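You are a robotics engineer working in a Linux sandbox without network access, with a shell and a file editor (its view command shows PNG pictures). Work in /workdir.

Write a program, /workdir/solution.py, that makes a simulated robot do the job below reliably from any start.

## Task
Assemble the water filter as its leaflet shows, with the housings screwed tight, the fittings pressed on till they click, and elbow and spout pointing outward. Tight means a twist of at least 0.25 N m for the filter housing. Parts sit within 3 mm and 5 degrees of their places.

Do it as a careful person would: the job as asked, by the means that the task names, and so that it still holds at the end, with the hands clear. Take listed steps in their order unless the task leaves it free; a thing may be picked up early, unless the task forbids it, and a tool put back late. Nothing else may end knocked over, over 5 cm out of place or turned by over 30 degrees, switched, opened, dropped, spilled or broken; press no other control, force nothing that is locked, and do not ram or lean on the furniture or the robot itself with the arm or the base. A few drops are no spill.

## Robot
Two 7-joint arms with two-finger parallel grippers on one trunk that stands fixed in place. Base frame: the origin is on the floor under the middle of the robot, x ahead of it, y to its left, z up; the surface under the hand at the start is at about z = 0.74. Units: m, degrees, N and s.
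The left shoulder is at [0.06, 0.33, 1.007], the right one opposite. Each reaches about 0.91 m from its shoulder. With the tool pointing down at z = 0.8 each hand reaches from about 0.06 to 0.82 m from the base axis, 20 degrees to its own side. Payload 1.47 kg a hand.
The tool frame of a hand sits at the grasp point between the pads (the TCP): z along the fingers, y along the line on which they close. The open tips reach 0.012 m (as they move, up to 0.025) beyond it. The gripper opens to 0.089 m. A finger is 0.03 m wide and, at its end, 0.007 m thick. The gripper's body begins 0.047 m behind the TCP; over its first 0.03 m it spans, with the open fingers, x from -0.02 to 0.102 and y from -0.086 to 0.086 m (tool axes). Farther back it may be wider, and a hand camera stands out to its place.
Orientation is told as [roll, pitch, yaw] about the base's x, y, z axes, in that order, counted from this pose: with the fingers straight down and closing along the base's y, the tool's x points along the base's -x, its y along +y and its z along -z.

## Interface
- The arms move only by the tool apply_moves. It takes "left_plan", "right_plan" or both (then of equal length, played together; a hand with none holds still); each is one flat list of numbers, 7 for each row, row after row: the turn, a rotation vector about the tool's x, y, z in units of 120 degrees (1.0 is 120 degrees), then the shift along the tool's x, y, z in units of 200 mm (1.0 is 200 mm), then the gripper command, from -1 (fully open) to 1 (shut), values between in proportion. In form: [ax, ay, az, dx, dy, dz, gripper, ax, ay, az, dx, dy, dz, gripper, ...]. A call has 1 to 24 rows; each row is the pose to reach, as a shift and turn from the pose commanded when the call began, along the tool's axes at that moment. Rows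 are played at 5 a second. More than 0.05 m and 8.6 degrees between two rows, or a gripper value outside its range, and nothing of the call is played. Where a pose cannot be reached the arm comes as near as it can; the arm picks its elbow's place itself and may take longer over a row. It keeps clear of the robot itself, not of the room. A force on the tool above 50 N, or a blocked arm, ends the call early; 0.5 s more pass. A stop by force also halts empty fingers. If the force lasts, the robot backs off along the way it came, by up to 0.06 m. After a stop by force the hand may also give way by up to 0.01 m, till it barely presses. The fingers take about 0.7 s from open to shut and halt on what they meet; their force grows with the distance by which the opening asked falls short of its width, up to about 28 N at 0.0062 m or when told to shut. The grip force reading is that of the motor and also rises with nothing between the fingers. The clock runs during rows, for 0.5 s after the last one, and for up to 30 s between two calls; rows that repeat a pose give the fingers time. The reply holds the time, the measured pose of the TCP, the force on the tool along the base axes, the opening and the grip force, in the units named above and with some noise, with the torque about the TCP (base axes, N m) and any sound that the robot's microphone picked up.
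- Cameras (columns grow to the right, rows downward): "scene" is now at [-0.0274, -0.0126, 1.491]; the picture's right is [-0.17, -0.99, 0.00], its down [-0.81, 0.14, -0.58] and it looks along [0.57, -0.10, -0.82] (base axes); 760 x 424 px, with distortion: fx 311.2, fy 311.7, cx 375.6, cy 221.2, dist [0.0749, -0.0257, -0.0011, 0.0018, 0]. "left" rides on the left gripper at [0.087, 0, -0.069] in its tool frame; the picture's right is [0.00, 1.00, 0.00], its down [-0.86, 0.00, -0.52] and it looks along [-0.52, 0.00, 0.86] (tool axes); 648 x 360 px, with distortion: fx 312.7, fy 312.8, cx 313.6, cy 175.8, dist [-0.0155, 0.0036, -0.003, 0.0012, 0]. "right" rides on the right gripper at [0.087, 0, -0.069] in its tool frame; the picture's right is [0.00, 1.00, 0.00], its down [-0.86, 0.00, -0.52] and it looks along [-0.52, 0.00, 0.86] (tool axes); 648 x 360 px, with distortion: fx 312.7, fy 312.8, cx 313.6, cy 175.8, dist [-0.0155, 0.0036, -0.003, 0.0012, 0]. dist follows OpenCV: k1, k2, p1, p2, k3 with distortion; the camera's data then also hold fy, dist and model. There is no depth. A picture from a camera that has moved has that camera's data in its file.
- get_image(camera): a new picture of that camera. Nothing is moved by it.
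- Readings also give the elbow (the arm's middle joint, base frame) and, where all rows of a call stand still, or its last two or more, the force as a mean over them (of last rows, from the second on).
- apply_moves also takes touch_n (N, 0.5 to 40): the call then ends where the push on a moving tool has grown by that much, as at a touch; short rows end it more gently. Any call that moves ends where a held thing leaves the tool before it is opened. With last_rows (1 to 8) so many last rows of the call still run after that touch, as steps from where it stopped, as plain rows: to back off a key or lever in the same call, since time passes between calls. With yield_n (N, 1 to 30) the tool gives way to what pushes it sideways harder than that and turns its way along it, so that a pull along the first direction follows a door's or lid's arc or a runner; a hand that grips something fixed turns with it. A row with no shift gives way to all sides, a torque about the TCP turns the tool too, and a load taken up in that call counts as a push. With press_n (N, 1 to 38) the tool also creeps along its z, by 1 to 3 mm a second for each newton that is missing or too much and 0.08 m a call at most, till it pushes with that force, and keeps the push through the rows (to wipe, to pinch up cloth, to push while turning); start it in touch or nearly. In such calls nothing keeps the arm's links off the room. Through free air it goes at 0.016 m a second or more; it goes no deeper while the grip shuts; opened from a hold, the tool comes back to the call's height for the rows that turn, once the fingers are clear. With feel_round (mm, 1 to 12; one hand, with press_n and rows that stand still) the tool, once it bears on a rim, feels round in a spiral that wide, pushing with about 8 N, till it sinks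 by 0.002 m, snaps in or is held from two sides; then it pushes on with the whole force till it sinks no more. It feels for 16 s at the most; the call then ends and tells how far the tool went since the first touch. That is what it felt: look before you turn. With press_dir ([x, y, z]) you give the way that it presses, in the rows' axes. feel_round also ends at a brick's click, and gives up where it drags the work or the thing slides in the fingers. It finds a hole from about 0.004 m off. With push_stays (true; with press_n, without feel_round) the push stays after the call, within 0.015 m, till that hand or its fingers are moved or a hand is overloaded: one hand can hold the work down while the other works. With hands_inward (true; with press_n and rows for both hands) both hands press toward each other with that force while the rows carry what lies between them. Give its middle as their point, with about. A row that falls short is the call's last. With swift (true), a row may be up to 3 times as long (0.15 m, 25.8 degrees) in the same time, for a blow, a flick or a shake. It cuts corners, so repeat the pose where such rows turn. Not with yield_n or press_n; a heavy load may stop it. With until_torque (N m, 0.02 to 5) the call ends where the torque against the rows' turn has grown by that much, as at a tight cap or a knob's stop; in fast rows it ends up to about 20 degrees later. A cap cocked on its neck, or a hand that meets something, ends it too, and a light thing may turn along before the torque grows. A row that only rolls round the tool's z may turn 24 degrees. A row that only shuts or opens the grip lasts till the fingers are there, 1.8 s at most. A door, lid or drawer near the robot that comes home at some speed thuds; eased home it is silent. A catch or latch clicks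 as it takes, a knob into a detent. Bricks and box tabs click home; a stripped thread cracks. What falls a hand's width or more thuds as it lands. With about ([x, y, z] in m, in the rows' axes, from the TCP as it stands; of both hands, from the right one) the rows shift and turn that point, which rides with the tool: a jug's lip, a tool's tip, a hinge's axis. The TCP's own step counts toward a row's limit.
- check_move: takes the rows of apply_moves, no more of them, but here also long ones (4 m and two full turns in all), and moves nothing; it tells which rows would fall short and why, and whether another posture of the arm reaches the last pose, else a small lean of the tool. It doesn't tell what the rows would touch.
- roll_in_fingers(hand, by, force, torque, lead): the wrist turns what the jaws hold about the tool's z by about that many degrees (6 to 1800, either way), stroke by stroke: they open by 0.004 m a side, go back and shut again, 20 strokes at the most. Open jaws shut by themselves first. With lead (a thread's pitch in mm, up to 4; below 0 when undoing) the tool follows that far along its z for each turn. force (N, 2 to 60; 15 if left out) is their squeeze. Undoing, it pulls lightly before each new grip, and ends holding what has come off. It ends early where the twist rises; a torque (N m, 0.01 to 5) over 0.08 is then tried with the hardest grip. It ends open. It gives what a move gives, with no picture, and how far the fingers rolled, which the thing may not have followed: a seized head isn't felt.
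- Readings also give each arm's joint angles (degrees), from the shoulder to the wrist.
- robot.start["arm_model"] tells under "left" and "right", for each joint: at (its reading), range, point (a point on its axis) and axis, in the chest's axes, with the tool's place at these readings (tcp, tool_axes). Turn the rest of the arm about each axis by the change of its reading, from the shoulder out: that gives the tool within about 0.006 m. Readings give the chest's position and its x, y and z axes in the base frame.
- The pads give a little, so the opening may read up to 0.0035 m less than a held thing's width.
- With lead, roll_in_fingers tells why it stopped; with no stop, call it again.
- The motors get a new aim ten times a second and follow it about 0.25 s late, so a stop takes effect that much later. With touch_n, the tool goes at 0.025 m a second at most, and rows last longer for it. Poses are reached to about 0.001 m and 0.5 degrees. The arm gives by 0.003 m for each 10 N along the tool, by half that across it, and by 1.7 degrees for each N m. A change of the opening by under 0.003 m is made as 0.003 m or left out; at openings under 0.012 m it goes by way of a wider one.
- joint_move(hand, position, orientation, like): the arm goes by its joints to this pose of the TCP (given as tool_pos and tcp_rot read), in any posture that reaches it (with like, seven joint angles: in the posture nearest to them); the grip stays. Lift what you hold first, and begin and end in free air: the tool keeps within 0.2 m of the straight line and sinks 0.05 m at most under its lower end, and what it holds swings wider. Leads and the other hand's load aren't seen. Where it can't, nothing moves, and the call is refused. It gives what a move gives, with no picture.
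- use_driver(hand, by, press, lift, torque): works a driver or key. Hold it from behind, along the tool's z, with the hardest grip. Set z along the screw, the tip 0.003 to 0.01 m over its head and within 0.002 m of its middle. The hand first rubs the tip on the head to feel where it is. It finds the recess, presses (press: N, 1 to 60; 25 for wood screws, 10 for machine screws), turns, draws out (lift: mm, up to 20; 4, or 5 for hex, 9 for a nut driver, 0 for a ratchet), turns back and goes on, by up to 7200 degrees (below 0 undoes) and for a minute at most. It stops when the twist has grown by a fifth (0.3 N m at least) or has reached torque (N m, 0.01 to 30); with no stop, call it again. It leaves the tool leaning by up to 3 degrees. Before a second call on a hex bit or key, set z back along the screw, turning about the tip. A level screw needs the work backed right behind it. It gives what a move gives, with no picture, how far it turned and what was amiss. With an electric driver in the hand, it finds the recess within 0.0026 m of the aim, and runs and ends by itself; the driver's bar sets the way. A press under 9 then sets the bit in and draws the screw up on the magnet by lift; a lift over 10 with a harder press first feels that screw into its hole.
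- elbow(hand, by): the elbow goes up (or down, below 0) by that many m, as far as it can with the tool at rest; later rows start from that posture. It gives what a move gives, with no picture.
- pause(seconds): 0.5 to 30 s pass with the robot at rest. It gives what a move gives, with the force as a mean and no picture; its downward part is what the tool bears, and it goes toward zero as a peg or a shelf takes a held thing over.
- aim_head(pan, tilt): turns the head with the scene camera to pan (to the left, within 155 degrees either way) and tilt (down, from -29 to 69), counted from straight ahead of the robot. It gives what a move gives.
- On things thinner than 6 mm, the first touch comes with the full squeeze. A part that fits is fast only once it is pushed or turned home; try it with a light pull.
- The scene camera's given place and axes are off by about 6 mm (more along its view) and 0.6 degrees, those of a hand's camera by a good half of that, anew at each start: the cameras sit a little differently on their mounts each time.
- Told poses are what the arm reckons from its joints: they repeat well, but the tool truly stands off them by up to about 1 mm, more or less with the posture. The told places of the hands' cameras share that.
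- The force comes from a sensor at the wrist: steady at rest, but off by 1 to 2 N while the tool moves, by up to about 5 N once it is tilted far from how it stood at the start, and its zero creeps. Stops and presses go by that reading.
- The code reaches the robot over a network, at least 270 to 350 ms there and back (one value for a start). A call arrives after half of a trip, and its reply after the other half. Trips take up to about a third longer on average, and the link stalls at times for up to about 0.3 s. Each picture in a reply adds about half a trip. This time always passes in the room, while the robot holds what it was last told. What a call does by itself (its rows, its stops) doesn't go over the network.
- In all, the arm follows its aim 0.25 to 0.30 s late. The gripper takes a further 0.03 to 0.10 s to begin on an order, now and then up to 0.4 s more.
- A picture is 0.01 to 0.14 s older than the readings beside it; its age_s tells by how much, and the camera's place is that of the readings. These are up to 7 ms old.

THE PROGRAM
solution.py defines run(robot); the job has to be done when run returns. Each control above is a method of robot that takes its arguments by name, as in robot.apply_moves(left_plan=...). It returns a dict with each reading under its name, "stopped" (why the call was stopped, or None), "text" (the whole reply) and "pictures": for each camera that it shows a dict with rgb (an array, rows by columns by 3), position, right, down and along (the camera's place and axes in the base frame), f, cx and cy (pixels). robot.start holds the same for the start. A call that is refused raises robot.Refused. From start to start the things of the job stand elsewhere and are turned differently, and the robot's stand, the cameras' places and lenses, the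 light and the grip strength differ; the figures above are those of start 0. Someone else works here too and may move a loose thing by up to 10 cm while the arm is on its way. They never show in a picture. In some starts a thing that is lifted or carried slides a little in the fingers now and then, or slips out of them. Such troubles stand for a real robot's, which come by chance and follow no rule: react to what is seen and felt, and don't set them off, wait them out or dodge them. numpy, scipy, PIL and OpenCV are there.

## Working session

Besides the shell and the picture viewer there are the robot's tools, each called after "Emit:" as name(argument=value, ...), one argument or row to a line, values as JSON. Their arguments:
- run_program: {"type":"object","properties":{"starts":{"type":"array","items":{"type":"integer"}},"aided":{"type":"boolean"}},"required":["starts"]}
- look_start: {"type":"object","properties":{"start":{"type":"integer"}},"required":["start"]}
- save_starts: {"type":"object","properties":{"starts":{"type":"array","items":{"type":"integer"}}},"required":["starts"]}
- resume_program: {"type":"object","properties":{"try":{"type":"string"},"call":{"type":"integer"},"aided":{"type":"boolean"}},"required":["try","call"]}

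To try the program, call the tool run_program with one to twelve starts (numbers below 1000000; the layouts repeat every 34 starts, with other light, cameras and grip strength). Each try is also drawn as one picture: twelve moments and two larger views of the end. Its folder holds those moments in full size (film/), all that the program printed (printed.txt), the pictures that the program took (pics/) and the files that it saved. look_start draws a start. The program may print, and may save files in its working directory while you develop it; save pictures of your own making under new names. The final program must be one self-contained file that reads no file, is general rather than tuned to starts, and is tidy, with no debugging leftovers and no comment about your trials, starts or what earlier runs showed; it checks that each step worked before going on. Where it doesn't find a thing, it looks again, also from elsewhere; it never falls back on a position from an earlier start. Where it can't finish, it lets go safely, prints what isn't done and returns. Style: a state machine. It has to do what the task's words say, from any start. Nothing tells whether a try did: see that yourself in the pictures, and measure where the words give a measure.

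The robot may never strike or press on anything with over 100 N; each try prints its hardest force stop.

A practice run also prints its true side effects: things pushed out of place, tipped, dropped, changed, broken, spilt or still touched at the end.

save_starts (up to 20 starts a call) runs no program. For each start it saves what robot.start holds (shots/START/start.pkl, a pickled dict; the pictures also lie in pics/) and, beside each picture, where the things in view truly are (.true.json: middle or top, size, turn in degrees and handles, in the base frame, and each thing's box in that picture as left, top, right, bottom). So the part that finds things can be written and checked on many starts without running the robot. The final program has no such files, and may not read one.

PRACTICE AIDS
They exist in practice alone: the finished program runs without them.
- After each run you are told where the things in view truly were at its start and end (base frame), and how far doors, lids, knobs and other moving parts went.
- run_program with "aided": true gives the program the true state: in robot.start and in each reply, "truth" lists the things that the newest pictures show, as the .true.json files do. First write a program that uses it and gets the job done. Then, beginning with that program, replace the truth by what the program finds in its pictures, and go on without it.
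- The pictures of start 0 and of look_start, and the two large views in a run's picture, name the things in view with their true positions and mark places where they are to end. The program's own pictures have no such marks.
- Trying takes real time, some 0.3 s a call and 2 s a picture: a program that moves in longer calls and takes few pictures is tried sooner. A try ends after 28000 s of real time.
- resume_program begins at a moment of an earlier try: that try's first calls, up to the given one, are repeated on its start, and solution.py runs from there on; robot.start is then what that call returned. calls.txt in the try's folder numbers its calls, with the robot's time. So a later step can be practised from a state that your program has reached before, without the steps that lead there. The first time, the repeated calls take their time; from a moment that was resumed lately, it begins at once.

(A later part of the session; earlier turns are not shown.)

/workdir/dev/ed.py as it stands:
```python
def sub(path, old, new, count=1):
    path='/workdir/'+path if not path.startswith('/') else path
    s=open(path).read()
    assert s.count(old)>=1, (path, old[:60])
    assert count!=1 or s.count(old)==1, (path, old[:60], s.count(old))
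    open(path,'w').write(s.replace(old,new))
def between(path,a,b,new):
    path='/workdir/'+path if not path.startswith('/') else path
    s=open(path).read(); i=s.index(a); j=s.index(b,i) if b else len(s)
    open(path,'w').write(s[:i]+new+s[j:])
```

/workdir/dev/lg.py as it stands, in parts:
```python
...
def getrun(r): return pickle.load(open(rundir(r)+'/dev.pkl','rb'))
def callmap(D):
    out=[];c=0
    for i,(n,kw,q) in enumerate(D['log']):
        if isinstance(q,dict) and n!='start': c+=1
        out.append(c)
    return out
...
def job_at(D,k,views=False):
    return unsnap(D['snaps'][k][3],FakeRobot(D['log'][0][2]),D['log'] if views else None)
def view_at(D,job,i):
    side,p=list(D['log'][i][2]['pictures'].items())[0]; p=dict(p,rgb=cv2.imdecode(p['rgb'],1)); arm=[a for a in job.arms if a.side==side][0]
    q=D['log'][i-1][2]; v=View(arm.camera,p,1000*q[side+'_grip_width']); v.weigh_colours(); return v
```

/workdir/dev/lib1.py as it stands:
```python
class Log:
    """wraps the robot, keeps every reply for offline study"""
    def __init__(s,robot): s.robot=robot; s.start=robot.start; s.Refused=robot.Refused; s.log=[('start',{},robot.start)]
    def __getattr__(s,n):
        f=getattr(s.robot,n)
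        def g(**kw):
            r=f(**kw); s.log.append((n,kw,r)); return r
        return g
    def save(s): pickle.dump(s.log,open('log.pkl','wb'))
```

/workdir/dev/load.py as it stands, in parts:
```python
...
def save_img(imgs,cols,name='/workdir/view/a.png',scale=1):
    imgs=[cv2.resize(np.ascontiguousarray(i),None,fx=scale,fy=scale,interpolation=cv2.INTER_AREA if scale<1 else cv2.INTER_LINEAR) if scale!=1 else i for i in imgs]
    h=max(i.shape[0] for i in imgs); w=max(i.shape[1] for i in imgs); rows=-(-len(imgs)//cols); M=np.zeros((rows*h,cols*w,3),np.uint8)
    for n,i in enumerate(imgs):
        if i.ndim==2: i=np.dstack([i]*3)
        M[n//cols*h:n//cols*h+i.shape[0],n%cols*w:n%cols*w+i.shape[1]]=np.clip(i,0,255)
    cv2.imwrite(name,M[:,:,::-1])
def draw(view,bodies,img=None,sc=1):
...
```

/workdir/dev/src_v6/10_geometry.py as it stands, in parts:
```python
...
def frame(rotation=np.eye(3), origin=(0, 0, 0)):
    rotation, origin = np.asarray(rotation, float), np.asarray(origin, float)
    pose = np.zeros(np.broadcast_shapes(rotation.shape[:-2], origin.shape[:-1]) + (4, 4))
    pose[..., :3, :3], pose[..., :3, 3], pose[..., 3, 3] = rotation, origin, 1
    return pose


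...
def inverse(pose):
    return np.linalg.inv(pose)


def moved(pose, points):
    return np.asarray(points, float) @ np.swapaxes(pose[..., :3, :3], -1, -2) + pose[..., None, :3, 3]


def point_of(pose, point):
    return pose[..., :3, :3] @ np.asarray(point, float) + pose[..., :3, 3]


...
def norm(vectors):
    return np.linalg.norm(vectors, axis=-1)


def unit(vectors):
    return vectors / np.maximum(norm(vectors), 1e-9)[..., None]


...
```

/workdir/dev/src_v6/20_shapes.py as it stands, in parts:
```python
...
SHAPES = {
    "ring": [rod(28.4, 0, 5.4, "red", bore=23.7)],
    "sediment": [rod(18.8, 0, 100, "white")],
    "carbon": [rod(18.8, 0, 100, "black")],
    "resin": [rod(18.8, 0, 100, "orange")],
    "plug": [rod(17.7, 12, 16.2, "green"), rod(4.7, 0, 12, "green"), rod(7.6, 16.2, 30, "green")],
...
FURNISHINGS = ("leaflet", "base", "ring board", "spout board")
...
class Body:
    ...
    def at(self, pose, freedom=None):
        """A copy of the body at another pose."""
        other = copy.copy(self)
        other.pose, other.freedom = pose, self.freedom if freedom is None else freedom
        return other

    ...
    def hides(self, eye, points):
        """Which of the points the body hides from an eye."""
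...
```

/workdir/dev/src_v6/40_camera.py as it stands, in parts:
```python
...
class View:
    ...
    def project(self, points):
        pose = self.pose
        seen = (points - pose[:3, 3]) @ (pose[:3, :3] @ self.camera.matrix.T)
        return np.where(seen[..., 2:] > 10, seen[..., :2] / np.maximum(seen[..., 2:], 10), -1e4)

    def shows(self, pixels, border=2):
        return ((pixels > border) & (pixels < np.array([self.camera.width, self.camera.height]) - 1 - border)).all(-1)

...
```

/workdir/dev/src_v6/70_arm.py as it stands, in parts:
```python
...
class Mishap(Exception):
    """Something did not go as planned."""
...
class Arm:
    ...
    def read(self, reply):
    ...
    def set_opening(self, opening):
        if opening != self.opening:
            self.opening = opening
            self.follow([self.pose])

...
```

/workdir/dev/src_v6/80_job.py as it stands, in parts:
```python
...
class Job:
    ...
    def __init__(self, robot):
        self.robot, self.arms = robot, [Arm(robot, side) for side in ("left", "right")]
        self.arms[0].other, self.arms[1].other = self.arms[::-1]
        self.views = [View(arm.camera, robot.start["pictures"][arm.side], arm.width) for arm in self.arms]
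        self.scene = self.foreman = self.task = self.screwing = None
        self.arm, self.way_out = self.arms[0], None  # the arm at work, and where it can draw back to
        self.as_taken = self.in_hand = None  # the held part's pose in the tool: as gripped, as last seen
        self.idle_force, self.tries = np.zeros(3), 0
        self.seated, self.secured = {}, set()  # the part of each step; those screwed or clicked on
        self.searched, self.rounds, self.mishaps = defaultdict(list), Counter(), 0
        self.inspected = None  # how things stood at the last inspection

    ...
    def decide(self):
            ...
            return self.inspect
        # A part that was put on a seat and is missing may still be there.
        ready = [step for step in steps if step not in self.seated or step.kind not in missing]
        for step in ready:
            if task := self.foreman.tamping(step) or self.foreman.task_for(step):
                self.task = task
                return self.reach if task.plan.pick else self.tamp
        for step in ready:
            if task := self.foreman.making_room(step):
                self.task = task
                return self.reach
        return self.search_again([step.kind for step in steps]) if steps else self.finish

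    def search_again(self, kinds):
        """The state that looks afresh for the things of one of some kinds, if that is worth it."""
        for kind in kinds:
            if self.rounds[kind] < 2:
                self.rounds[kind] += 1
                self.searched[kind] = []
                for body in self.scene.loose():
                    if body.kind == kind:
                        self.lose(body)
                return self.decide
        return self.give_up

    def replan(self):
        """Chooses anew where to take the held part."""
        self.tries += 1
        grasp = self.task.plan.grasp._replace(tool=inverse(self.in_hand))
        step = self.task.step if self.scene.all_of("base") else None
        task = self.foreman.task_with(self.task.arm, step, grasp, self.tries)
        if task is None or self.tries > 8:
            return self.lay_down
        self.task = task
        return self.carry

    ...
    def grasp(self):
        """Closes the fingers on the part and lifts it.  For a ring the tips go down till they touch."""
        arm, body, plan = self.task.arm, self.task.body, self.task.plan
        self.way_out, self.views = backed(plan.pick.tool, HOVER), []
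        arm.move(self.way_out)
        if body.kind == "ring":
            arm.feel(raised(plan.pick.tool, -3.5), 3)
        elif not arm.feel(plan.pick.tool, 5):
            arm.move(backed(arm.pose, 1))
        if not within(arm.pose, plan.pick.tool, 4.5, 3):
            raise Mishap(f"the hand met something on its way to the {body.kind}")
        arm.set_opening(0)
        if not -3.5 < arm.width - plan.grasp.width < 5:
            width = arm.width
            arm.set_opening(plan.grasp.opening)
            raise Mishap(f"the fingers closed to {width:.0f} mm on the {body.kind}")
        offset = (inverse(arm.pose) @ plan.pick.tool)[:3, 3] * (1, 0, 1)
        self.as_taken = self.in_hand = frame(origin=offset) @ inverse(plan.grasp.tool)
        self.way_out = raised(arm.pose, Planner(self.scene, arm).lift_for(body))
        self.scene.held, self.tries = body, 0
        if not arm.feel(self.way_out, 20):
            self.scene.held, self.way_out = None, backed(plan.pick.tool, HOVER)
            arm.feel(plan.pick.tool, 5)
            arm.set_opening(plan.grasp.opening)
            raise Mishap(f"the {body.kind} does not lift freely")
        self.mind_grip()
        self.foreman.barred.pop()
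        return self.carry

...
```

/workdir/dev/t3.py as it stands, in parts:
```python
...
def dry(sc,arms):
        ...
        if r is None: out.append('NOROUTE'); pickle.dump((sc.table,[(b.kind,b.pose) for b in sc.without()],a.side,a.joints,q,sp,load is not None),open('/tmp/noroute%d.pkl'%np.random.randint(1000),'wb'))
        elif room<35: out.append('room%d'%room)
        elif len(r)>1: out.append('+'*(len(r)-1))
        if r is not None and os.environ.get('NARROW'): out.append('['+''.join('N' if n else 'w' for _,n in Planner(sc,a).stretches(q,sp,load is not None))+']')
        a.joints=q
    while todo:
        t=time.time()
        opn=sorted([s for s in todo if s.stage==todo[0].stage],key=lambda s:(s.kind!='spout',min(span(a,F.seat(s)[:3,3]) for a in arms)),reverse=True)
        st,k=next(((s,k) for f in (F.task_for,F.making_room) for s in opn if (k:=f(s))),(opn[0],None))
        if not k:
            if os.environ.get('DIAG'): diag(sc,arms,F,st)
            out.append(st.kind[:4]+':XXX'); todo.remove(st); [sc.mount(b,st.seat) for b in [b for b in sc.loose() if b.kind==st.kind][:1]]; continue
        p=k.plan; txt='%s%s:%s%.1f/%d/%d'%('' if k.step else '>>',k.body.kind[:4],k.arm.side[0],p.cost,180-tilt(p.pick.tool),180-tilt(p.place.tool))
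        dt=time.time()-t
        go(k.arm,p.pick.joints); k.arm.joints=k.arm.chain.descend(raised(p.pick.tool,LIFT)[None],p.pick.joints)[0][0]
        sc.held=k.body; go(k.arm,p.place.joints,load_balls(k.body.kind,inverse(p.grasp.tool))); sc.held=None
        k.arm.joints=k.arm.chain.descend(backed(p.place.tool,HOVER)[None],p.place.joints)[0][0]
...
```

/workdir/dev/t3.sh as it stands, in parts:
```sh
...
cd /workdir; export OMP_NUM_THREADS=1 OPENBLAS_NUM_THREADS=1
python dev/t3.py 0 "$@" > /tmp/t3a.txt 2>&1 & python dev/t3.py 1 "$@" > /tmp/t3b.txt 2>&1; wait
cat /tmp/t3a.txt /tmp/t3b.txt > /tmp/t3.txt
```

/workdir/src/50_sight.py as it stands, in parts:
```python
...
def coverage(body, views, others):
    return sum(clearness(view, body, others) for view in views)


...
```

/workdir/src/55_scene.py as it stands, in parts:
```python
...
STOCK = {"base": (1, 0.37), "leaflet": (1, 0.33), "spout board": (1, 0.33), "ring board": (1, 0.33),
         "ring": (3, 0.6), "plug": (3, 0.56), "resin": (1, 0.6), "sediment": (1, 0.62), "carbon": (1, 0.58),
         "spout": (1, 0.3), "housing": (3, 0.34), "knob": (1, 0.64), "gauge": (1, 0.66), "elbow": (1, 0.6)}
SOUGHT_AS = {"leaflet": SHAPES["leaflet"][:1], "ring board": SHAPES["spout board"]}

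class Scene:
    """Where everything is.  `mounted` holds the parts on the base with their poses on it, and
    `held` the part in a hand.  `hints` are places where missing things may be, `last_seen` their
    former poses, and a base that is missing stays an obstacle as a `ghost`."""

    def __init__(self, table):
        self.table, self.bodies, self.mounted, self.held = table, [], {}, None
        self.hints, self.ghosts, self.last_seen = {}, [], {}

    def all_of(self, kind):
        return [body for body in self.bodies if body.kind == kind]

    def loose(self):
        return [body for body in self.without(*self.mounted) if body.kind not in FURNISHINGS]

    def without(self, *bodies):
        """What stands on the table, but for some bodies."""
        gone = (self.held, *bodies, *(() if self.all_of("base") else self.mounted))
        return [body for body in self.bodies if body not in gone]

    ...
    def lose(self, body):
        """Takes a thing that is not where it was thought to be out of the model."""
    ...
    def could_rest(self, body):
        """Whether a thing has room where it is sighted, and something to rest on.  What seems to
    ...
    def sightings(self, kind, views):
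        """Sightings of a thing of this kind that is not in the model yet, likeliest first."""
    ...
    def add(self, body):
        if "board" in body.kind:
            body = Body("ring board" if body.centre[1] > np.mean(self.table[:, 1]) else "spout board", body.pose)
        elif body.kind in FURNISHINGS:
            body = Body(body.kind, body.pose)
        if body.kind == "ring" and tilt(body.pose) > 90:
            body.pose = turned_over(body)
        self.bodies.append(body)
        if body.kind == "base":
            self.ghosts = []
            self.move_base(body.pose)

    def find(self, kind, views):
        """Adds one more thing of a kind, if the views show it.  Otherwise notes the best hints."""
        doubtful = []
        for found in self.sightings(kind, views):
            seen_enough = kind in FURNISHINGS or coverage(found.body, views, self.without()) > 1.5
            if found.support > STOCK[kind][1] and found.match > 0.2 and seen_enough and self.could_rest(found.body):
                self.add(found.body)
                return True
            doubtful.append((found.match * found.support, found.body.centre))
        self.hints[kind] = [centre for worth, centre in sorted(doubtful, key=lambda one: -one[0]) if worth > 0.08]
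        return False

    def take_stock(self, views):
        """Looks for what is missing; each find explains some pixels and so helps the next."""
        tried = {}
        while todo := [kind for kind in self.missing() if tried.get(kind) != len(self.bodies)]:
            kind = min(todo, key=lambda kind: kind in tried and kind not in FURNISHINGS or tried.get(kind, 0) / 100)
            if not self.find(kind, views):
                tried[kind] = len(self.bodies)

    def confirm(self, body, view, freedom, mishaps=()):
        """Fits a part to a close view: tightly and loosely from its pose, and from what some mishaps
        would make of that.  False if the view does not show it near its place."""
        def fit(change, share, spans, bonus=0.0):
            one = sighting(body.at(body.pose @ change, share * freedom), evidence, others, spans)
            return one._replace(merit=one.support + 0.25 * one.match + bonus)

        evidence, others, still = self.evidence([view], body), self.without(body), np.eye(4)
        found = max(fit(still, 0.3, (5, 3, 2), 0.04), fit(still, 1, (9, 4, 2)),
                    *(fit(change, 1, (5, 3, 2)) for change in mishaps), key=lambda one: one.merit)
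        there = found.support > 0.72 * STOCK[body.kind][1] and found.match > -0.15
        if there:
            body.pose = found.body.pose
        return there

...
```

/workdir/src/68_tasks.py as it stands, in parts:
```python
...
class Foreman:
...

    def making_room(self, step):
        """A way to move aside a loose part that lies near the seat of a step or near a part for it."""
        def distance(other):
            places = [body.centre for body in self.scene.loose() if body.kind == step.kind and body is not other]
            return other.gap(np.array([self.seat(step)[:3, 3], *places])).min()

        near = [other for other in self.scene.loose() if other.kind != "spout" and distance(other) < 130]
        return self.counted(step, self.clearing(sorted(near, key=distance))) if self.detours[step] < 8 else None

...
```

```bash
cd /workdir; cat > /tmp/e.py <<'E'
exec(open('/workdir/dev/ed.py').read())
sub('src/55_scene.py','''    `held` the part in a hand.  `hints` are places where missing things may be, `last_seen` their
    former poses, and a base that is missing stays an obstacle as a `ghost`."""''','''    `held` the part in a hand.  `hints` are places where missing things may be, `last_seen` their
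    former poses and `faint` their best weak sightings.  A missing base stays an obstacle as a `ghost`."""''')
sub('src/55_scene.py','''self.hints, self.ghosts, self.last_seen = {}, [], {}''','''self.hints, self.ghosts, self.last_seen, self.faint = {}, [], {}, defaultdict(list)''')
sub('src/55_scene.py','''        self.bodies.append(body)
        if body.kind == "base":''','''        self.bodies.append(body)
        self.faint[body.kind] = []
        if body.kind == "base":''')
between('src/55_scene.py','''        doubtful = []
''','''    def take_stock''','''        doubtful, needed = [], STOCK[kind][1]
        for found in self.sightings(kind, views):
            seen = 6 if kind in FURNISHINGS else min(6, coverage(found.body, views, self.without()))
            if found.support > WEAKLY * needed and found.match > 0.2 and seen > 1.5 and self.could_rest(found.body):
                if found.support > needed:
                    self.add(found.body)
                    return True
                self.faint[kind].append(found._replace(merit=found.merit * seen))
            doubtful.append((found.match * found.support, found.body.centre))
        self.hints[kind] = [centre for worth, centre in sorted(doubtful, key=lambda one: -one[0]) if worth > 0.08]
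        return False

    def settle(self, kind):
        """Takes the best weak sighting of a missing thing for true, if there is one."""
        best = max(self.faint[kind], key=lambda one: one.merit, default=None)
        if best:
            self.add(best.body)
        return best is not None

''')
sub('src/55_scene.py','''found.support > 0.72 * STOCK[body.kind][1]''','''found.support > WEAKLY * STOCK[body.kind][1]''')
sub('src/55_scene.py','''SOUGHT_AS = {''','''WEAKLY = 0.72  # the share of that support which will do for a thing that is expected
SOUGHT_AS = {''')
between('src/80_job.py','''    def search_again(self, kinds):''','''    def replan(self):''','''    def search_again(self, kinds):
        """The state that looks afresh for the things of one of some kinds, if that is worth it."""
        kind = min(kinds, key=lambda kind: self.rounds[kind])
        self.rounds[kind] += 1
        if self.rounds[kind] > 3:
            return self.give_up
        if not self.scene.settle(kind):
            self.searched[kind] = []
            for body in self.scene.loose():
                if body.kind == kind:
                    self.lose(body)
        return self.decide

''')
sub('src/80_job.py','''            arm.set_opening(plan.grasp.opening)
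            raise Mishap(f"the fingers closed to''','''            arm.set_opening(plan.grasp.opening)
            self.misses[body] += 1
            if self.misses[body] > 1:
                self.lose(body)
            raise Mishap(f"the fingers closed to''')
sub('src/80_job.py','''self.searched, self.rounds, self.mishaps = defaultdict(list), Counter(), 0''','''self.searched, self.rounds, self.misses, self.mishaps = defaultdict(list), Counter(), Counter(), 0''')
sub('src/80_job.py','''self.foreman.making_room(step):''','''self.foreman.making_room(step, self.rounds[step.kind] > 1):''')
sub('src/68_tasks.py','''    def making_room(self, step):
        """A way to move aside a loose part that lies near the seat of a step or near a part for it."""''','''    def making_room(self, step, even_spout):
        """A way to move aside a loose part that lies near the seat of a step or near a part for it."""''')
sub('src/68_tasks.py','''if other.kind != "spout" and distance(other) < 130]''','''if (even_spout or other.kind != "spout") and distance(other) < 130]''')
sub('dev/t3.py','for f in (F.task_for,F.making_room)','for f in (F.task_for,lambda s:F.making_room(s,False))')
E
python /tmp/e.py; cat dev/build.sh; ls dev; cat dev/mkresume.py 2>/dev/null | head -30
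```

```text
#!/bin/bash
# build.sh [final | extra files...]
cd /workdir
if [ "$1" = final ]; then cat src/[0-9]*.py > solution.py; else cat src/[0-9]*.py dev/wrap.py "$@" > solution.py; fi
python -c "compile(open('solution.py').read(),'solution.py','exec')" && wc -l solution.py
ba.py
ba2.py
build.sh
cam.py
colours.pkl
colours.py
dump.py
e1.py
e10.py
e11.py
e2.py
e3.py
e4.py
e5.py
e6.py
e7.py
e8.py
e9.py
ed.py
eng0.py
kin.py
lg.py
lib0.py
lib1.py
lib2.py
load.py
m1.py
m2.py
m3.py
m4.py
mk.sh
mont.py
ortho.py
ref.py
shapefit.py
sheet.py
src_v1
src_v2
src_v3
src_v4
src_v5
src_v6
stats.py
survey_prog.py
t1.py
t1.sh
t2.py
t3.py
t3.sh
t4.py
t4.sh
tosurvey.py
truth.py
vs.pkl
vs0.pkl
wrap.py
```

```bash
cd /workdir; cat dev/mk.sh; grep -n "^While\|^==" runs/026_start9[245]/trace.txt | grep -B1 While | cut -c1-170
```

```text
cd /workdir/dev; cat lib0.py lib1.py kin.py lib2.py "$@" > ../solution.py
runs/026_start92/trace.txt:310:== right housing step 11 cost 6.4 lean 31/60 w52 at [ 596.5 -406.   774.5] tilt 87
runs/026_start92/trace.txt:324:While in 'align': the housing met something over its seat
runs/026_start92/trace.txt:328:== right housing step 11 cost 3.0 lean -/62 w52 at [ 586.7 -192.2  974.2] tilt 0
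runs/026_start92/trace.txt:334:While in 'align': the housing met something over its seat
--
runs/026_start92/trace.txt:353:== right housing step 11 cost 5.1 lean 30/60 w52 at [ 666.3 -573.5  769. ] tilt 90
runs/026_start92/trace.txt:365:While in 'align': the housing met something over its seat
runs/026_start92/trace.txt:369:== right housing step 11 cost 2.6 lean -/60 w52 at [ 585.5 -190.8  973.9] tilt 0
runs/026_start92/trace.txt:377:While in 'align': the housing met something over its seat
--
runs/026_start92/trace.txt:498:== right elbow ASIDE [593.   94.  757.5] tilt 90 cost 6.1 lean 10/15 w32 at [ 344.7 -541.2  749.6] tilt 90
runs/026_start92/trace.txt:513:While in 'check': the elbow is not seen where it was put
--
runs/026_start94/trace.txt:309:== right housing step 9 cost 5.8 lean 30/60 w52 at [ 652.7 -330.   775.9] tilt 90
runs/026_start94/trace.txt:322:While in 'align': the housing met something over its seat
--
runs/026_start94/trace.txt:369:== right knob step 13 cost 2.0 lean 0/0 w28 at [ 589.8 -204.   760. ] tilt 0
runs/026_start94/trace.txt:374:While in 'grasp': the fingers closed to 0 mm on the knob
runs/026_start94/trace.txt:379:== right knob step 13 cost 1.7 lean 0/0 w28 at [ 590.4 -204.6  760. ] tilt 0
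runs/026_start94/trace.txt:382:While in 'reach': things near the knob are not where they were
--
runs/026_start95/trace.txt:266:== right housing ASIDE [ 460.  -380.1  740. ] tilt 0 cost 9.4 lean 17/75 w52 at [ 680.1 -369.9  775.8] tilt 92
runs/026_start95/trace.txt:270:While in 'reach': things near the housing are not where they were
runs/026_start95/trace.txt:282:== right housing step 11 cost 6.9 lean 16/75 w52 at [ 680.5 -388.8  769.7] tilt 91
runs/026_start95/trace.txt:298:While in 'insert': the housing stops -8 mm over its place
--
runs/026_start95/trace.txt:435:== right gauge step 12 cost 1.6 lean 0/0 w34 at [ 618.  -193.7  765.1] tilt 0
runs/026_start95/trace.txt:439:While in 'reach': things near the gauge are not where they were
runs/026_start95/trace.txt:450:== right gauge step 12 cost 3.8 lean 30/30 w34 at [ 612.7 -254.5  765.2] tilt 0
runs/026_start95/trace.txt:456:While in 'grasp': the held thing left the tool
```

```bash
cd /workdir; sed -n 310,400p runs/026_start92/trace.txt | cut -c1-190; echo; sed -n 282,325p runs/026_start95/trace.txt | cut -c1-190
```

```text
== right housing step 11 cost 6.4 lean 31/60 w52 at [ 596.5 -406.   774.5] tilt 87
   953 s call 457 snap 123 reach 
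     confirm housing True sup 0.49 match 0.88 [0.4 0.5 0. ] [ 0.  -0.   0.2] truth-est [-0.9 -0.5  1.5] tilt 90/87
   961 s call 462 snap 124 grasp 
   972 s call 466 snap 125 carry  w 55.2
     route room 35 2
   979 s call 469 snap 126 align 
     held sup 0.49 0.91 SLID [-6.1  0.4  7.6] [ 0.2  2.1 -0.4] truth-est [ 4.9 -8.1  1.1] tilt 2/2 log 471
     base sup 0.49 [-2.   2.5 -1.7] [-0.33, 0.13, 0.47] truth-est [ 1.5 -0.4  0. ] tilt 0/0
     held sup 0.92 0.92  [-0.3 -0.2  0.2] [ 0.   0.1 -0. ] truth-est [ 4.8 -8.4  0.5] tilt 0/0 log 474
     base sup 0.52 [ 1.8 -1.8  0.3] [-0.11, -0.07, -0.33] truth-est [-0.7  1.   0. ] tilt 0/0
     held sup 0.92 0.91  [-0.3 -0.3  0.4] [0.1 0.1 0. ] truth-est [ 5.3 -8.8  0.8] tilt 0/0 log 477
     base sup 0.48 [ 0.2 -0.2  0.1] [-0.1, -0.13, -0.02] truth-est [-0.9  1.2  0. ] tilt 0/0
     ! 479 apply_moves {'touch_n': 5} ['stopped in row 10 (right hand): the force on the tool changed by as much as was asked']
While in 'align': the housing met something over its seat
   991 s call 479 snap 127 recover 
   995 s call 481 snap 128 decide 
   995 s call 481 snap 129 replan 
== right housing step 11 cost 3.0 lean -/62 w52 at [ 586.7 -192.2  974.2] tilt 0
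   995 s call 481 snap 130 carry  w 55.2
   997 s call 483 snap 131 align 
     held sup 0.90 0.90  [-0.2  0.   0.2] [-0. -0.  0.] truth-est [ 5.5 -8.4  0.6] tilt 1/1 log 485
     base sup 0.52 [-0.3  0.   0.1] [-0.19, -0.08, -0.0] truth-est [-0.5  1.   0. ] tilt 0/0
     ! 487 apply_moves {'touch_n': 5} ['stopped in row 9 (right hand): the force on the tool changed by as much as was asked']
While in 'align': the housing met something over its seat
  1003 s call 487 snap 132 recover 
  1007 s call 489 snap 133 decide 
  1007 s call 489 snap 134 replan 
== right housing ASIDE [ 634.  -623.7  768. ] tilt 90 cost 1.0 lean -/28 w52 at [ 586.5 -192.6  973.4] tilt 1
  1007 s call 489 snap 135 carry  w 55.2
     route room 35 3
  1019 s call 493 snap 136 align 
     held sup 0.78 0.69  [0.3 0.6 0.1] [-0.1 -0.  -0. ] truth-est [ 1.3  0.7 11. ] tilt 89/90 log 495
  1023 s call 497 snap 137 insert 
     ! 499 apply_moves {'touch_n': 4} ['stopped in row 4 (right hand): the force on the tool changed by as much as was asked']
  1028 s call 499 snap 138 release height -9.9 F [-0.3 -0.4  0.7] w 54.9
  1032 s call 501 snap 139 check 
     confirm housing True sup 0.59 match 0.68 [ 1.3 -3.5  1.1] [-0.1  0.  -0.6] truth-est [ 2.7  2.5 -1. ] tilt 90/90
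  1033 s call 503 snap 140 decide 
  1033 s call 503 snap 141 inspect 
     base sup 0.65 [-0.4  0.6 -0.4] [-0.12, -0.03, -0.13] truth-est [-0.3  0.6  0. ] tilt 0/0
     confirm plug True sup 0.88 match 0.92 [-0.1  0.1  0. ] [-0.4 -0.5  0. ] truth-est [-0.2  0.6 -0. ] tilt 0/1
  1037 s call 506 snap 142 decide 
== right housing step 11 cost 5.1 lean 30/60 w52 at [ 666.3 -573.5  769. ] tilt 90
  1037 s call 506 snap 143 reach 
     confirm housing True sup 0.59 match 0.67 [0.2 0.2 0.1] [ 0.1 -0.  -0.1] truth-est [ 2.5  2.3 -1.2] tilt 90/90
  1046 s call 510 snap 144 grasp 
  1057 s call 514 snap 145 carry  w 56.0
     route room 35 2
  1065 s call 517 snap 146 align 
     held sup 0.54 0.93 SLID [-8.5 -0.3  9.6] [-0.5  0.1  0.8] truth-est [ 4.8 -8.6  0.3] tilt 1/1 log 519
     base sup 0.45 [-0.1  0.5 -0.2] [-0.06, -0.06, -0.08] truth-est [-0.4  0.2  0. ] tilt 0/0
     held sup 0.93 0.92  [-0.  -0.2  0.4] [ 0.  -0.   0.1] truth-est [ 5.5 -9.2  1.1] tilt 0/0 log 522
     base sup 0.50 [ 0.5 -0.7  0.2] [-0.16, -0.07, 0.17] truth-est [-0.6  0.8  0. ] tilt 0/0
     ! 524 apply_moves {'touch_n': 5} ['stopped in row 10 (right hand): the force on the tool changed by as much as was asked']
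While in 'align': the housing met something over its seat
  1074 s call 524 snap 147 recover 
  1078 s call 526 snap 148 decide 
  1078 s call 526 snap 149 replan 
== right housing step 11 cost 2.6 lean -/60 w52 at [ 585.5 -190.8  973.9] tilt 0
  1078 s call 526 snap 150 carry  w 56.0
  1079 s call 527 snap 151 align 
     held sup 0.92 0.92  [ 0.  -0.1  0.3] [-0. -0.  0.] truth-est [ 5.5 -8.4  0. ] tilt 1/0 log 529
     base sup 0.51 [-1.6  1.5 -0.6] [-0.43, 0.01, -0.37] truth-est [ 0.1 -0.3  0. ] tilt 0/0
     held sup 0.92 0.91  [-0.3 -0.3  0.2] [ 0.  -0.1  0. ] truth-est [ 4.8 -8.3  0.9] tilt 1/0 log 532
     base sup 0.51 [ 1.2 -0.7  0.2] [-0.12, -0.07, 0.34] truth-est [-0.5  0.5  0. ] tilt 0/0
     ! 534 apply_moves {'touch_n': 5} ['stopped in row 10 (right hand): the force on the tool changed by as much as was asked']
While in 'align': the housing met something over its seat
  1088 s call 534 snap 152 recover 
  1092 s call 536 snap 153 decide 
  1092 s call 536 snap 154 replan 
== right housing ASIDE [ 634.  -623.7  768. ] tilt 90 cost 1.1 lean -/30 w52 at [ 585.2 -189.7  974.1] tilt 0
  1092 s call 536 snap 155 carry  w 56.0
     route room 35 2
  1103 s call 539 snap 156 align 
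     held sup 0.76 0.68  [ 0.1  0.4 -0.2] [-0.   0.1 -0.1] truth-est [ 1.4  0.1 11.3] tilt 89/90 log 541
  1108 s call 543 snap 157 insert 
     ! 545 apply_moves {'touch_n': 4} ['stopped in row 4 (right hand): the force on the tool changed by as much as was asked']
  1113 s call 545 snap 158 release height -10.8 F [ 0.5 -0.2  0.5] w 56.0
  1116 s call 547 snap 159 check 
     confirm housing True sup 0.60 match 0.69 [ 1.8 -3.1  0.8] [-0.   0.  -0.1] truth-est [ 2.2  2.1 -0.7] tilt 90/90
  1118 s call 549 snap 160 decide 
  1118 s call 549 snap 161 inspect 
     base sup 0.64 [-0.4  0.4 -0.3] [-0.12, -0.0, -0.05] truth-est [-0.2  0.3  0. ] tilt 0/0
     confirm plug True sup 0.87 match 0.92 [0.  0.2 0.1] [-0.5 -0.5  0. ] truth-est [-0.2  1.1 -0.1] tilt 0/1
  1122 s call 552 snap 162 decide 
== right housing step 11 cost 5.1 lean 30/60 w52 at [ 666.8 -573.1  768.7] tilt 90
  1122 s call 552 snap 163 reach 
     confirm housing True sup 0.58 match 0.68 [-0.3 -0.1  0.1] [-0.  0. -0.] truth-est [ 2.5  2.2 -0.8] tilt 90/90
  1128 s call 556 snap 164 grasp 
  1140 s call 560 snap 165 carry  w 56.0

== right housing step 11 cost 6.9 lean 16/75 w52 at [ 680.5 -388.8  769.7] tilt 91
   811 s call 407 snap 111 reach 
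     route room 35 2
     confirm housing True sup 0.61 match 0.79 [ 0.3 -0.6  0.1] [ 0.  -0.4  0.5] truth-est [ 3.2  0.4 -1.8] tilt 90/90
   820 s call 411 snap 112 grasp 
   831 s call 415 snap 113 carry  w 56.1
     route room 35 3
   841 s call 419 snap 114 align 
     held sup 0.38 0.58 SLID [-5.4  0.1  5.5] [-0.1 -4.  -0.4] truth-est [1.4 0.5 9.3] tilt 5/4 log 421
     base not in view
     held sup 0.60 0.62  [0.1 0.2 0. ] [-0.  -0.1 -0. ] truth-est [0.4 0.6 9.4] tilt 1/0 log 424
     base not in view
     held sup 0.58 0.60  [-0.1  0.1  0. ] [-0.  -0.4  0. ] truth-est [ 0.3  0.4 10.2] tilt 1/0 log 429
     base sup 0.67 [-0.1 -0.3 -1.8] [0.12, 0.09, 0.68] truth-est [2.7 0.7 0. ] tilt 0/0
   858 s call 431 snap 115 insert 
     ! 433 apply_moves {'touch_n': 4} ['stopped in row 4 (right hand): the force on the tool changed by as much as was asked']
While in 'insert': the housing stops -8 mm over its place
   864 s call 433 snap 116 recover 
   869 s call 435 snap 117 decide 
   869 s call 435 snap 118 replan 
== right housing step 11 cost 4.7 lean -/79 w52 at [625.7 -41.4 868.8] tilt 0
   869 s call 435 snap 119 carry  w 56.1
   871 s call 436 snap 120 align 
     held sup 0.56 0.56  [-0.4  0.  -1. ] [-0.   0.8 -0. ] truth-est [0.2 0.6 9.8] tilt 2/1 log 438
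     base not in view
     held sup 0.59 0.54  [-0.6  0.  -1.2] [0.  0.6 0.1] truth-est [0.8 0.2 9.7] tilt 1/0 log 443
     base sup 0.53 [-1.8 -2.3 -1.1] [-0.02, -0.04, 0.55] truth-est [2.7 2.  0. ] tilt 0/0
   885 s call 445 snap 121 insert 
     ! 446 apply_moves {'touch_n': 4} ['stopped in row 15 (right hand): the force on the tool changed by as much as was asked']
   889 s call 446 snap 122 release height -1.2 F [-0.3 -0.   1. ] w 56.1
   892 s call 448 snap 123 decide 
   892 s call 448 snap 124 straddle 
     route room 35 3
     base sup 0.49 [-1.5  1.2 -0.5] [0.28, 0.1, -2.31] truth-est [ 0.5 -0.1  0. ] tilt 0/0
   916 s call 459 snap 125 stroke 
     {'until_torque': 0.15} turned 180 moved [-0.4 -1.3 -0.8] F [-0.8 -0.3 -0.2] Tz 0.00 w 56.1
   930 s call 463 snap 126 stroke 
     {'until_torque': 0.15} turned 180 moved [ 0.3 -1.  -0.8] F [-0.5  2.2 -0.1] Tz 0.02 w 56.1
   944 s call 467 snap 127 stroke 
     {'until_torque': 0.15} turned 180 moved [-0.4 -1.6 -1.2] F [ 2.8 -1.7 -0.1] Tz 0.02 w 56.1
   959 s call 471 snap 128 stroke 
     {'until_torque': 0.15} turned 180 moved [ 0.   1.1 -1.1] F [ 0.   2.7 -0.1] Tz -0.01 w 56.1
   973 s call 475 snap 129 stroke 
     {'until_torque': 0.15} turned 180 moved [ 0.  -2.1 -0.9] F [-3.  -3.  -0.1] Tz -0.06 w 56.1
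```

```bash
cd /workdir; cat > /tmp/a.py <<'E'
exec(open('/workdir/dev/lg.py').read())
ims=[]
for r,k,i,k2 in (('026_start92',146,519,147),('026_start95',114,421,115)):
    D=getrun(r); j=job_at(D,k); v=view_at(D,j,i); j2=job_at(D,k2)
    tool=v.tool
    ims+=[draw(v,[j.scene.held.at(tool@j.in_hand)]),draw(v,[j.scene.held.at(tool@j2.in_hand)])]
    print(j.task.plan.grasp.tool, j.in_hand, j2.in_hand)
save_img(ims,2)
print(SHAPES['housing'])
E
python /tmp/a.py
```

```text
[[ -0.5   0.    0.9 -10.5]
 [  0.    1.    0.    0. ]
 [ -0.9   0.   -0.5  44.1]
 [  0.    0.    0.    1. ]] [[-0.5  0.  -0.9 32.5]
 [ 0.   1.   0.   0. ]
 [ 0.9  0.  -0.5 30.4]
 [ 0.   0.   0.   1. ]] [[-0.5 -0.  -0.9 24.1]
 [-0.   1.  -0.   0.6]
 [ 0.9 -0.  -0.5 40.2]
 [ 0.   0.   0.   1. ]]
[[-0.3  0.  -1.  15.6]
 [ 0.   1.   0.   0. ]
 [ 1.   0.  -0.3 42.2]
 [ 0.   0.   0.   1. ]] [[ -0.3   0.    1.  -36.8]
 [  0.    1.    0.    0. ]
 [ -1.    0.   -0.3  26. ]
 [  0.    0.    0.    1. ]] [[ -0.2   0.    1.  -43.3]
 [ -0.    1.   -0.    0.6]
 [ -1.   -0.   -0.2  26.8]
 [  0.    0.    0.    1. ]]
[Solid(pose=array([[ 1. ,  0. ,  0. ,  0. ],
       [ 0. ,  1. ,  0. ,  0. ],
       [ 0. ,  0. ,  1. , 47.5],
       [ 0. ,  0. ,  0. ,  1. ]]), half=array([26. , 26. , 47.5]), is_round=True, bore=0.0, colour='glass'), Solid(pose=array([[  1. ,   0. ,   0. ,   0. ],
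       [  0. ,   1. ,   0. ,   0. ],
       [  0. ,   0. ,   1. , 105.5],
       [  0. ,   0. ,   0. ,   1. ]]), half=array([28. , 28. , 10.5]), is_round=True, bore=0.0, colour='blue'), Solid(pose=array([[  1.,   0.,   0.,   0.],
       [  0.,   1.,   0.,   0.],
       [  0.,   0.,   1., 120.],
       [  0.,   0.,   0.,   1.]]), half=array([26., 26.,  4.]), is_round=True, bore=0.0, colour='glass')]
```

View /workdir/view/a.png

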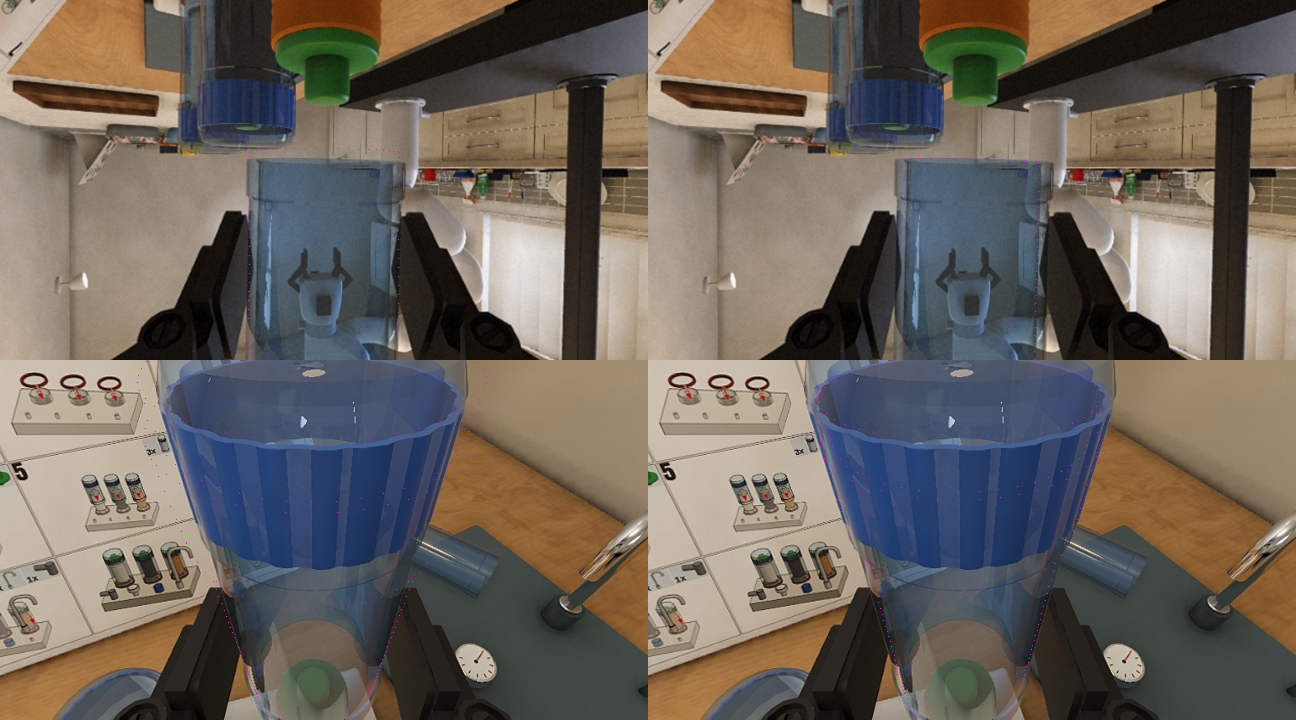

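```bash
cd /workdir; cat > /tmp/a.py <<'E'
exec(open('/workdir/dev/lg.py').read())
D=getrun('026_start92'); j=job_at(D,146); v=view_at(D,j,519)
a=cv2.resize(v.rgb[120:360,200:450],None,fx=3,fy=3,interpolation=cv2.INTER_CUBIC)
Zs=np.arange(-8,134,0.5); Rs=np.arange(18,33,0.1)
acc=np.zeros((len(Zs),len(Rs))); cnt=np.zeros_like(acc); n=0
for r in sorted(glob.glob('/workdir/runs/026_*')):
    D=getrun(r.split('/')[-1]); cm=callmap(D)
    for k,(name,call,nlog,_) in enumerate(D['snaps']):
        if name=='grasp':
            j=job_at(D,k); b=j.task.body
            if b.kind!='housing': continue
            i=nlog-1; v=view_at(D,j,i)
            T=[t for t in D['log'][i][2]['truth'] if 'housing' in t['name']]
            t=min(T,key=lambda t:norm(1000*np.array(t['centre'])-b.centre)); err=1000*np.array(t['centre'])-b.centre
            print(r[-2:],k,'tilt',t['tilt'],'err',err,'along view %.1f'%(err@unit(b.centre-v.eye)),'dist %.0f'%norm(b.centre-v.eye),t['size'])
            # move along the view ray to the true distance
            b.pose=frame(origin=unit(b.centre-v.eye)*(err@unit(b.centre-v.eye)))@b.pose
            e=point_of(inverse(b.pose),v.eye); d=norm(e[:2]); az=np.arctan2(e[1],e[0])
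            if d<90: continue
            for s in (1,-1):
                ang=az+s*np.arccos(Rs/d)
                P=np.stack(np.broadcast_arrays(Rs*np.cos(ang),Rs*np.sin(ang),Zs[:,None]),-1); W=moved(b.pose,P.reshape(-1,3))
                U=v.project(W).reshape(len(Zs),len(Rs),2).astype(np.float32)
                ok=(v.shows(U)&~v.fingers.hides(v.eye,W).reshape(U.shape[:2]))
                im=cv2.remap(v.smooth,U,None,cv2.INTER_CUBIC); g=norm(np.gradient(ndimage.gaussian_filter1d(im,2,axis=0),axis=1))
                acc+=g*ok; cnt+=ok; n+=1
m=acc/np.maximum(cnt,1); m=np.sqrt(m/m.max())*255
m=cv2.resize(m[::-1].astype(np.uint8),(750,720),interpolation=cv2.INTER_NEAREST); m=np.dstack([m]*3)
for R in range(18,33,2): cv2.putText(m,str(R),(int((R-18)*50),715),0,0.4,(255,255,0)); m[690:700,int((R-18)*50)]=(255,0,0)
for z in range(0,130,10): y=int(720-(z+8)/142*720); cv2.putText(m,str(z),(0,y),0,0.4,(255,255,0)); m[y,30:50]=(255,0,0)
save_img([a,m],2); print(n)
E
python /tmp/a.py
```

```text
04 85 tilt 90 err [-2.2 -1.1 -0. ] along view -0.5 dist 174 [0.056, 0.056, 0.124]
04 116 tilt 89 err [-1.3 -2.  -1.9] along view 1.9 dist 153 [0.056, 0.056, 0.124]
04 124 tilt 0 err [ 0.4 -0.5  0. ] along view -0.1 dist 200 [0.056, 0.056, 0.124]
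04 144 tilt 90 err [0.9 0.6 1.3] along view -1.3 dist 178 [0.056, 0.056, 0.124]
04 152 tilt 90 err [-1.8 -0.3 -1.1] along view -0.3 dist 187 [0.056, 0.056, 0.124]
80 86 tilt 90 err [2.7 0.5 0.7] along view -2.3 dist 207 [0.056, 0.056, 0.124]
80 94 tilt 0 err [ 0.7 -1.8  0. ] along view 1.5 dist 190 [0.056, 0.056, 0.124]
80 119 tilt 90 err [ 2.5  1.9 -0.1] along view -2.2 dist 183 [0.056, 0.056, 0.124]
80 127 tilt 0 err [ 1.1 -2.4  0. ] along view -0.5 dist 209 [0.056, 0.056, 0.124]
80 147 tilt 95 err [ 0.  -2.7 -0.1] along view -1.9 dist 153 [0.056, 0.056, 0.124]
83 79 tilt 90 err [ 0.  -1.5 -0.3] along view -0.9 dist 170 [0.056, 0.056, 0.124]
83 99 tilt 90 err [1.  1.1 1.9] along view -1.8 dist 169 [0.056, 0.056, 0.124]
83 118 tilt 94 err [ 3.6  0.5 -0.8] along view -2.0 dist 170 [0.056, 0.056, 0.124]
85 100 tilt 90 err [ 0.8  2.3 -0.1] along view 0.2 dist 173 [0.056, 0.056, 0.124]
85 120 tilt 90 err [ 1.3 -1.1  2. ] along view -1.8 dist 173 [0.056, 0.056, 0.124]
85 140 tilt 90 err [ 4.4 -8.5 -1. ] along view 0.0 dist 178 [0.056, 0.056, 0.124]
85 148 tilt 90 err [ 0.2  1.9 -1.7] along view 0.2 dist 196 [0.056, 0.056, 0.124]
86 82 tilt 0 err [0.9 0.3 1.7] along view -1.3 dist 198 [0.056, 0.056, 0.124]
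86 102 tilt 90 err [-0.8  0.2 -0.7] along view 0.1 dist 188 [0.056, 0.056, 0.124]
86 122 tilt 90 err [ 1.2 -0.1  2. ] along view -1.8 dist 170 [0.056, 0.056, 0.124]
89 82 tilt 90 err [0.3 2.6 1.1] along view -1.2 dist 167 [0.056, 0.056, 0.124]
89 102 tilt 90 err [ 1.7 -1.8 -1.4] along view -0.5 dist 164 [0.056, 0.056, 0.124]
89 122 tilt 94 err [1.7 0.5 2.1] along view -2.2 dist 149 [0.056, 0.056, 0.124]
90 79 tilt 86 err [ 2.2 -3.2 -2.8] along view 3.3 dist 165 [0.056, 0.056, 0.124]
90 99 tilt 90 err [-1.8 -2.4 -1. ] along view -1.2 dist 159 [0.056, 0.056, 0.124]
90 119 tilt 90 err [-4.  -1.3 -0.7] along view 1.6 dist 168 [0.056, 0.056, 0.124]
90 144 tilt 90 err [ 1.3 -1.4 -0.4] along view -0.8 dist 186 [0.056, 0.056, 0.124]
91 82 tilt 90 err [-0.1  1.1  1. ] along view -0.8 dist 172 [0.056, 0.056, 0.124]
91 102 tilt 90 err [ 0.  -0.5  1.8] along view -1.7 dist 173 [0.056, 0.056, 0.124]
91 122 tilt 90 err [ 2.8 -2.   0.5] along view -2.7 dist 177 [0.056, 0.056, 0.124]
92 84 tilt 90 err [-1.2  1.4 -0.9] along view 0.0 dist 194 [0.056, 0.056, 0.124]
92 104 tilt 90 err [ 0.2  1.4 -3. ] along view 1.5 dist 185 [0.056, 0.056, 0.124]
92 124 tilt 90 err [-0.9 -0.5  1.5] along view -1.2 dist 168 [0.056, 0.056, 0.124]
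92 144 tilt 90 err [ 2.5  2.3 -1.2] along view 1.7 dist 166 [0.056, 0.056, 0.124]
92 164 tilt 90 err [ 2.5  2.2 -0.8] along view 1.3 dist 166 [0.056, 0.056, 0.124]
93 81 tilt 0 err [0.7 1.1 3.6] along view -3.7 dist 198 [0.056, 0.056, 0.124]
93 101 tilt 90 err [0.2 2.4 1.6] along view -1.5 dist 164 [0.056, 0.056, 0.124]
93 121 tilt 90 err [-1.2 -0.8  0.4] along view -1.1 dist 134 [0.056, 0.056, 0.124]
93 129 tilt 0 err [1.3 1.5 0. ] along view -0.1 dist 199 [0.056, 0.056, 0.124]
94 82 tilt 0 err [-0.4 -0.4  2.1] along view -2.1 dist 200 [0.056, 0.056, 0.124]
94 102 tilt 90 err [1.7 1.  0.8] along view -0.6 dist 165 [0.056, 0.056, 0.124]
94 122 tilt 94 err [ 3.2 -0.9 -1.7] along view -0.6 dist 176 [0.056, 0.056, 0.124]
94 130 tilt 90 err [ 0.3 -1.   0. ] along view 0.0 dist 165 [0.056, 0.056, 0.124]
95 85 tilt 90 err [ 2.9 -1.3  1.3] along view -2.9 dist 144 [0.056, 0.056, 0.124]
95 112 tilt 90 err [ 3.2  0.4 -1.8] along view -0.7 dist 147 [0.056, 0.056, 0.124]
95 138 tilt 90 err [3.2 0.9 0.2] along view -1.8 dist 177 [0.056, 0.056, 0.124]
95 146 tilt 90 err [ 1.6  0.9 -1.1] along view 0.3 dist 188 [0.056, 0.056, 0.124]
80
```

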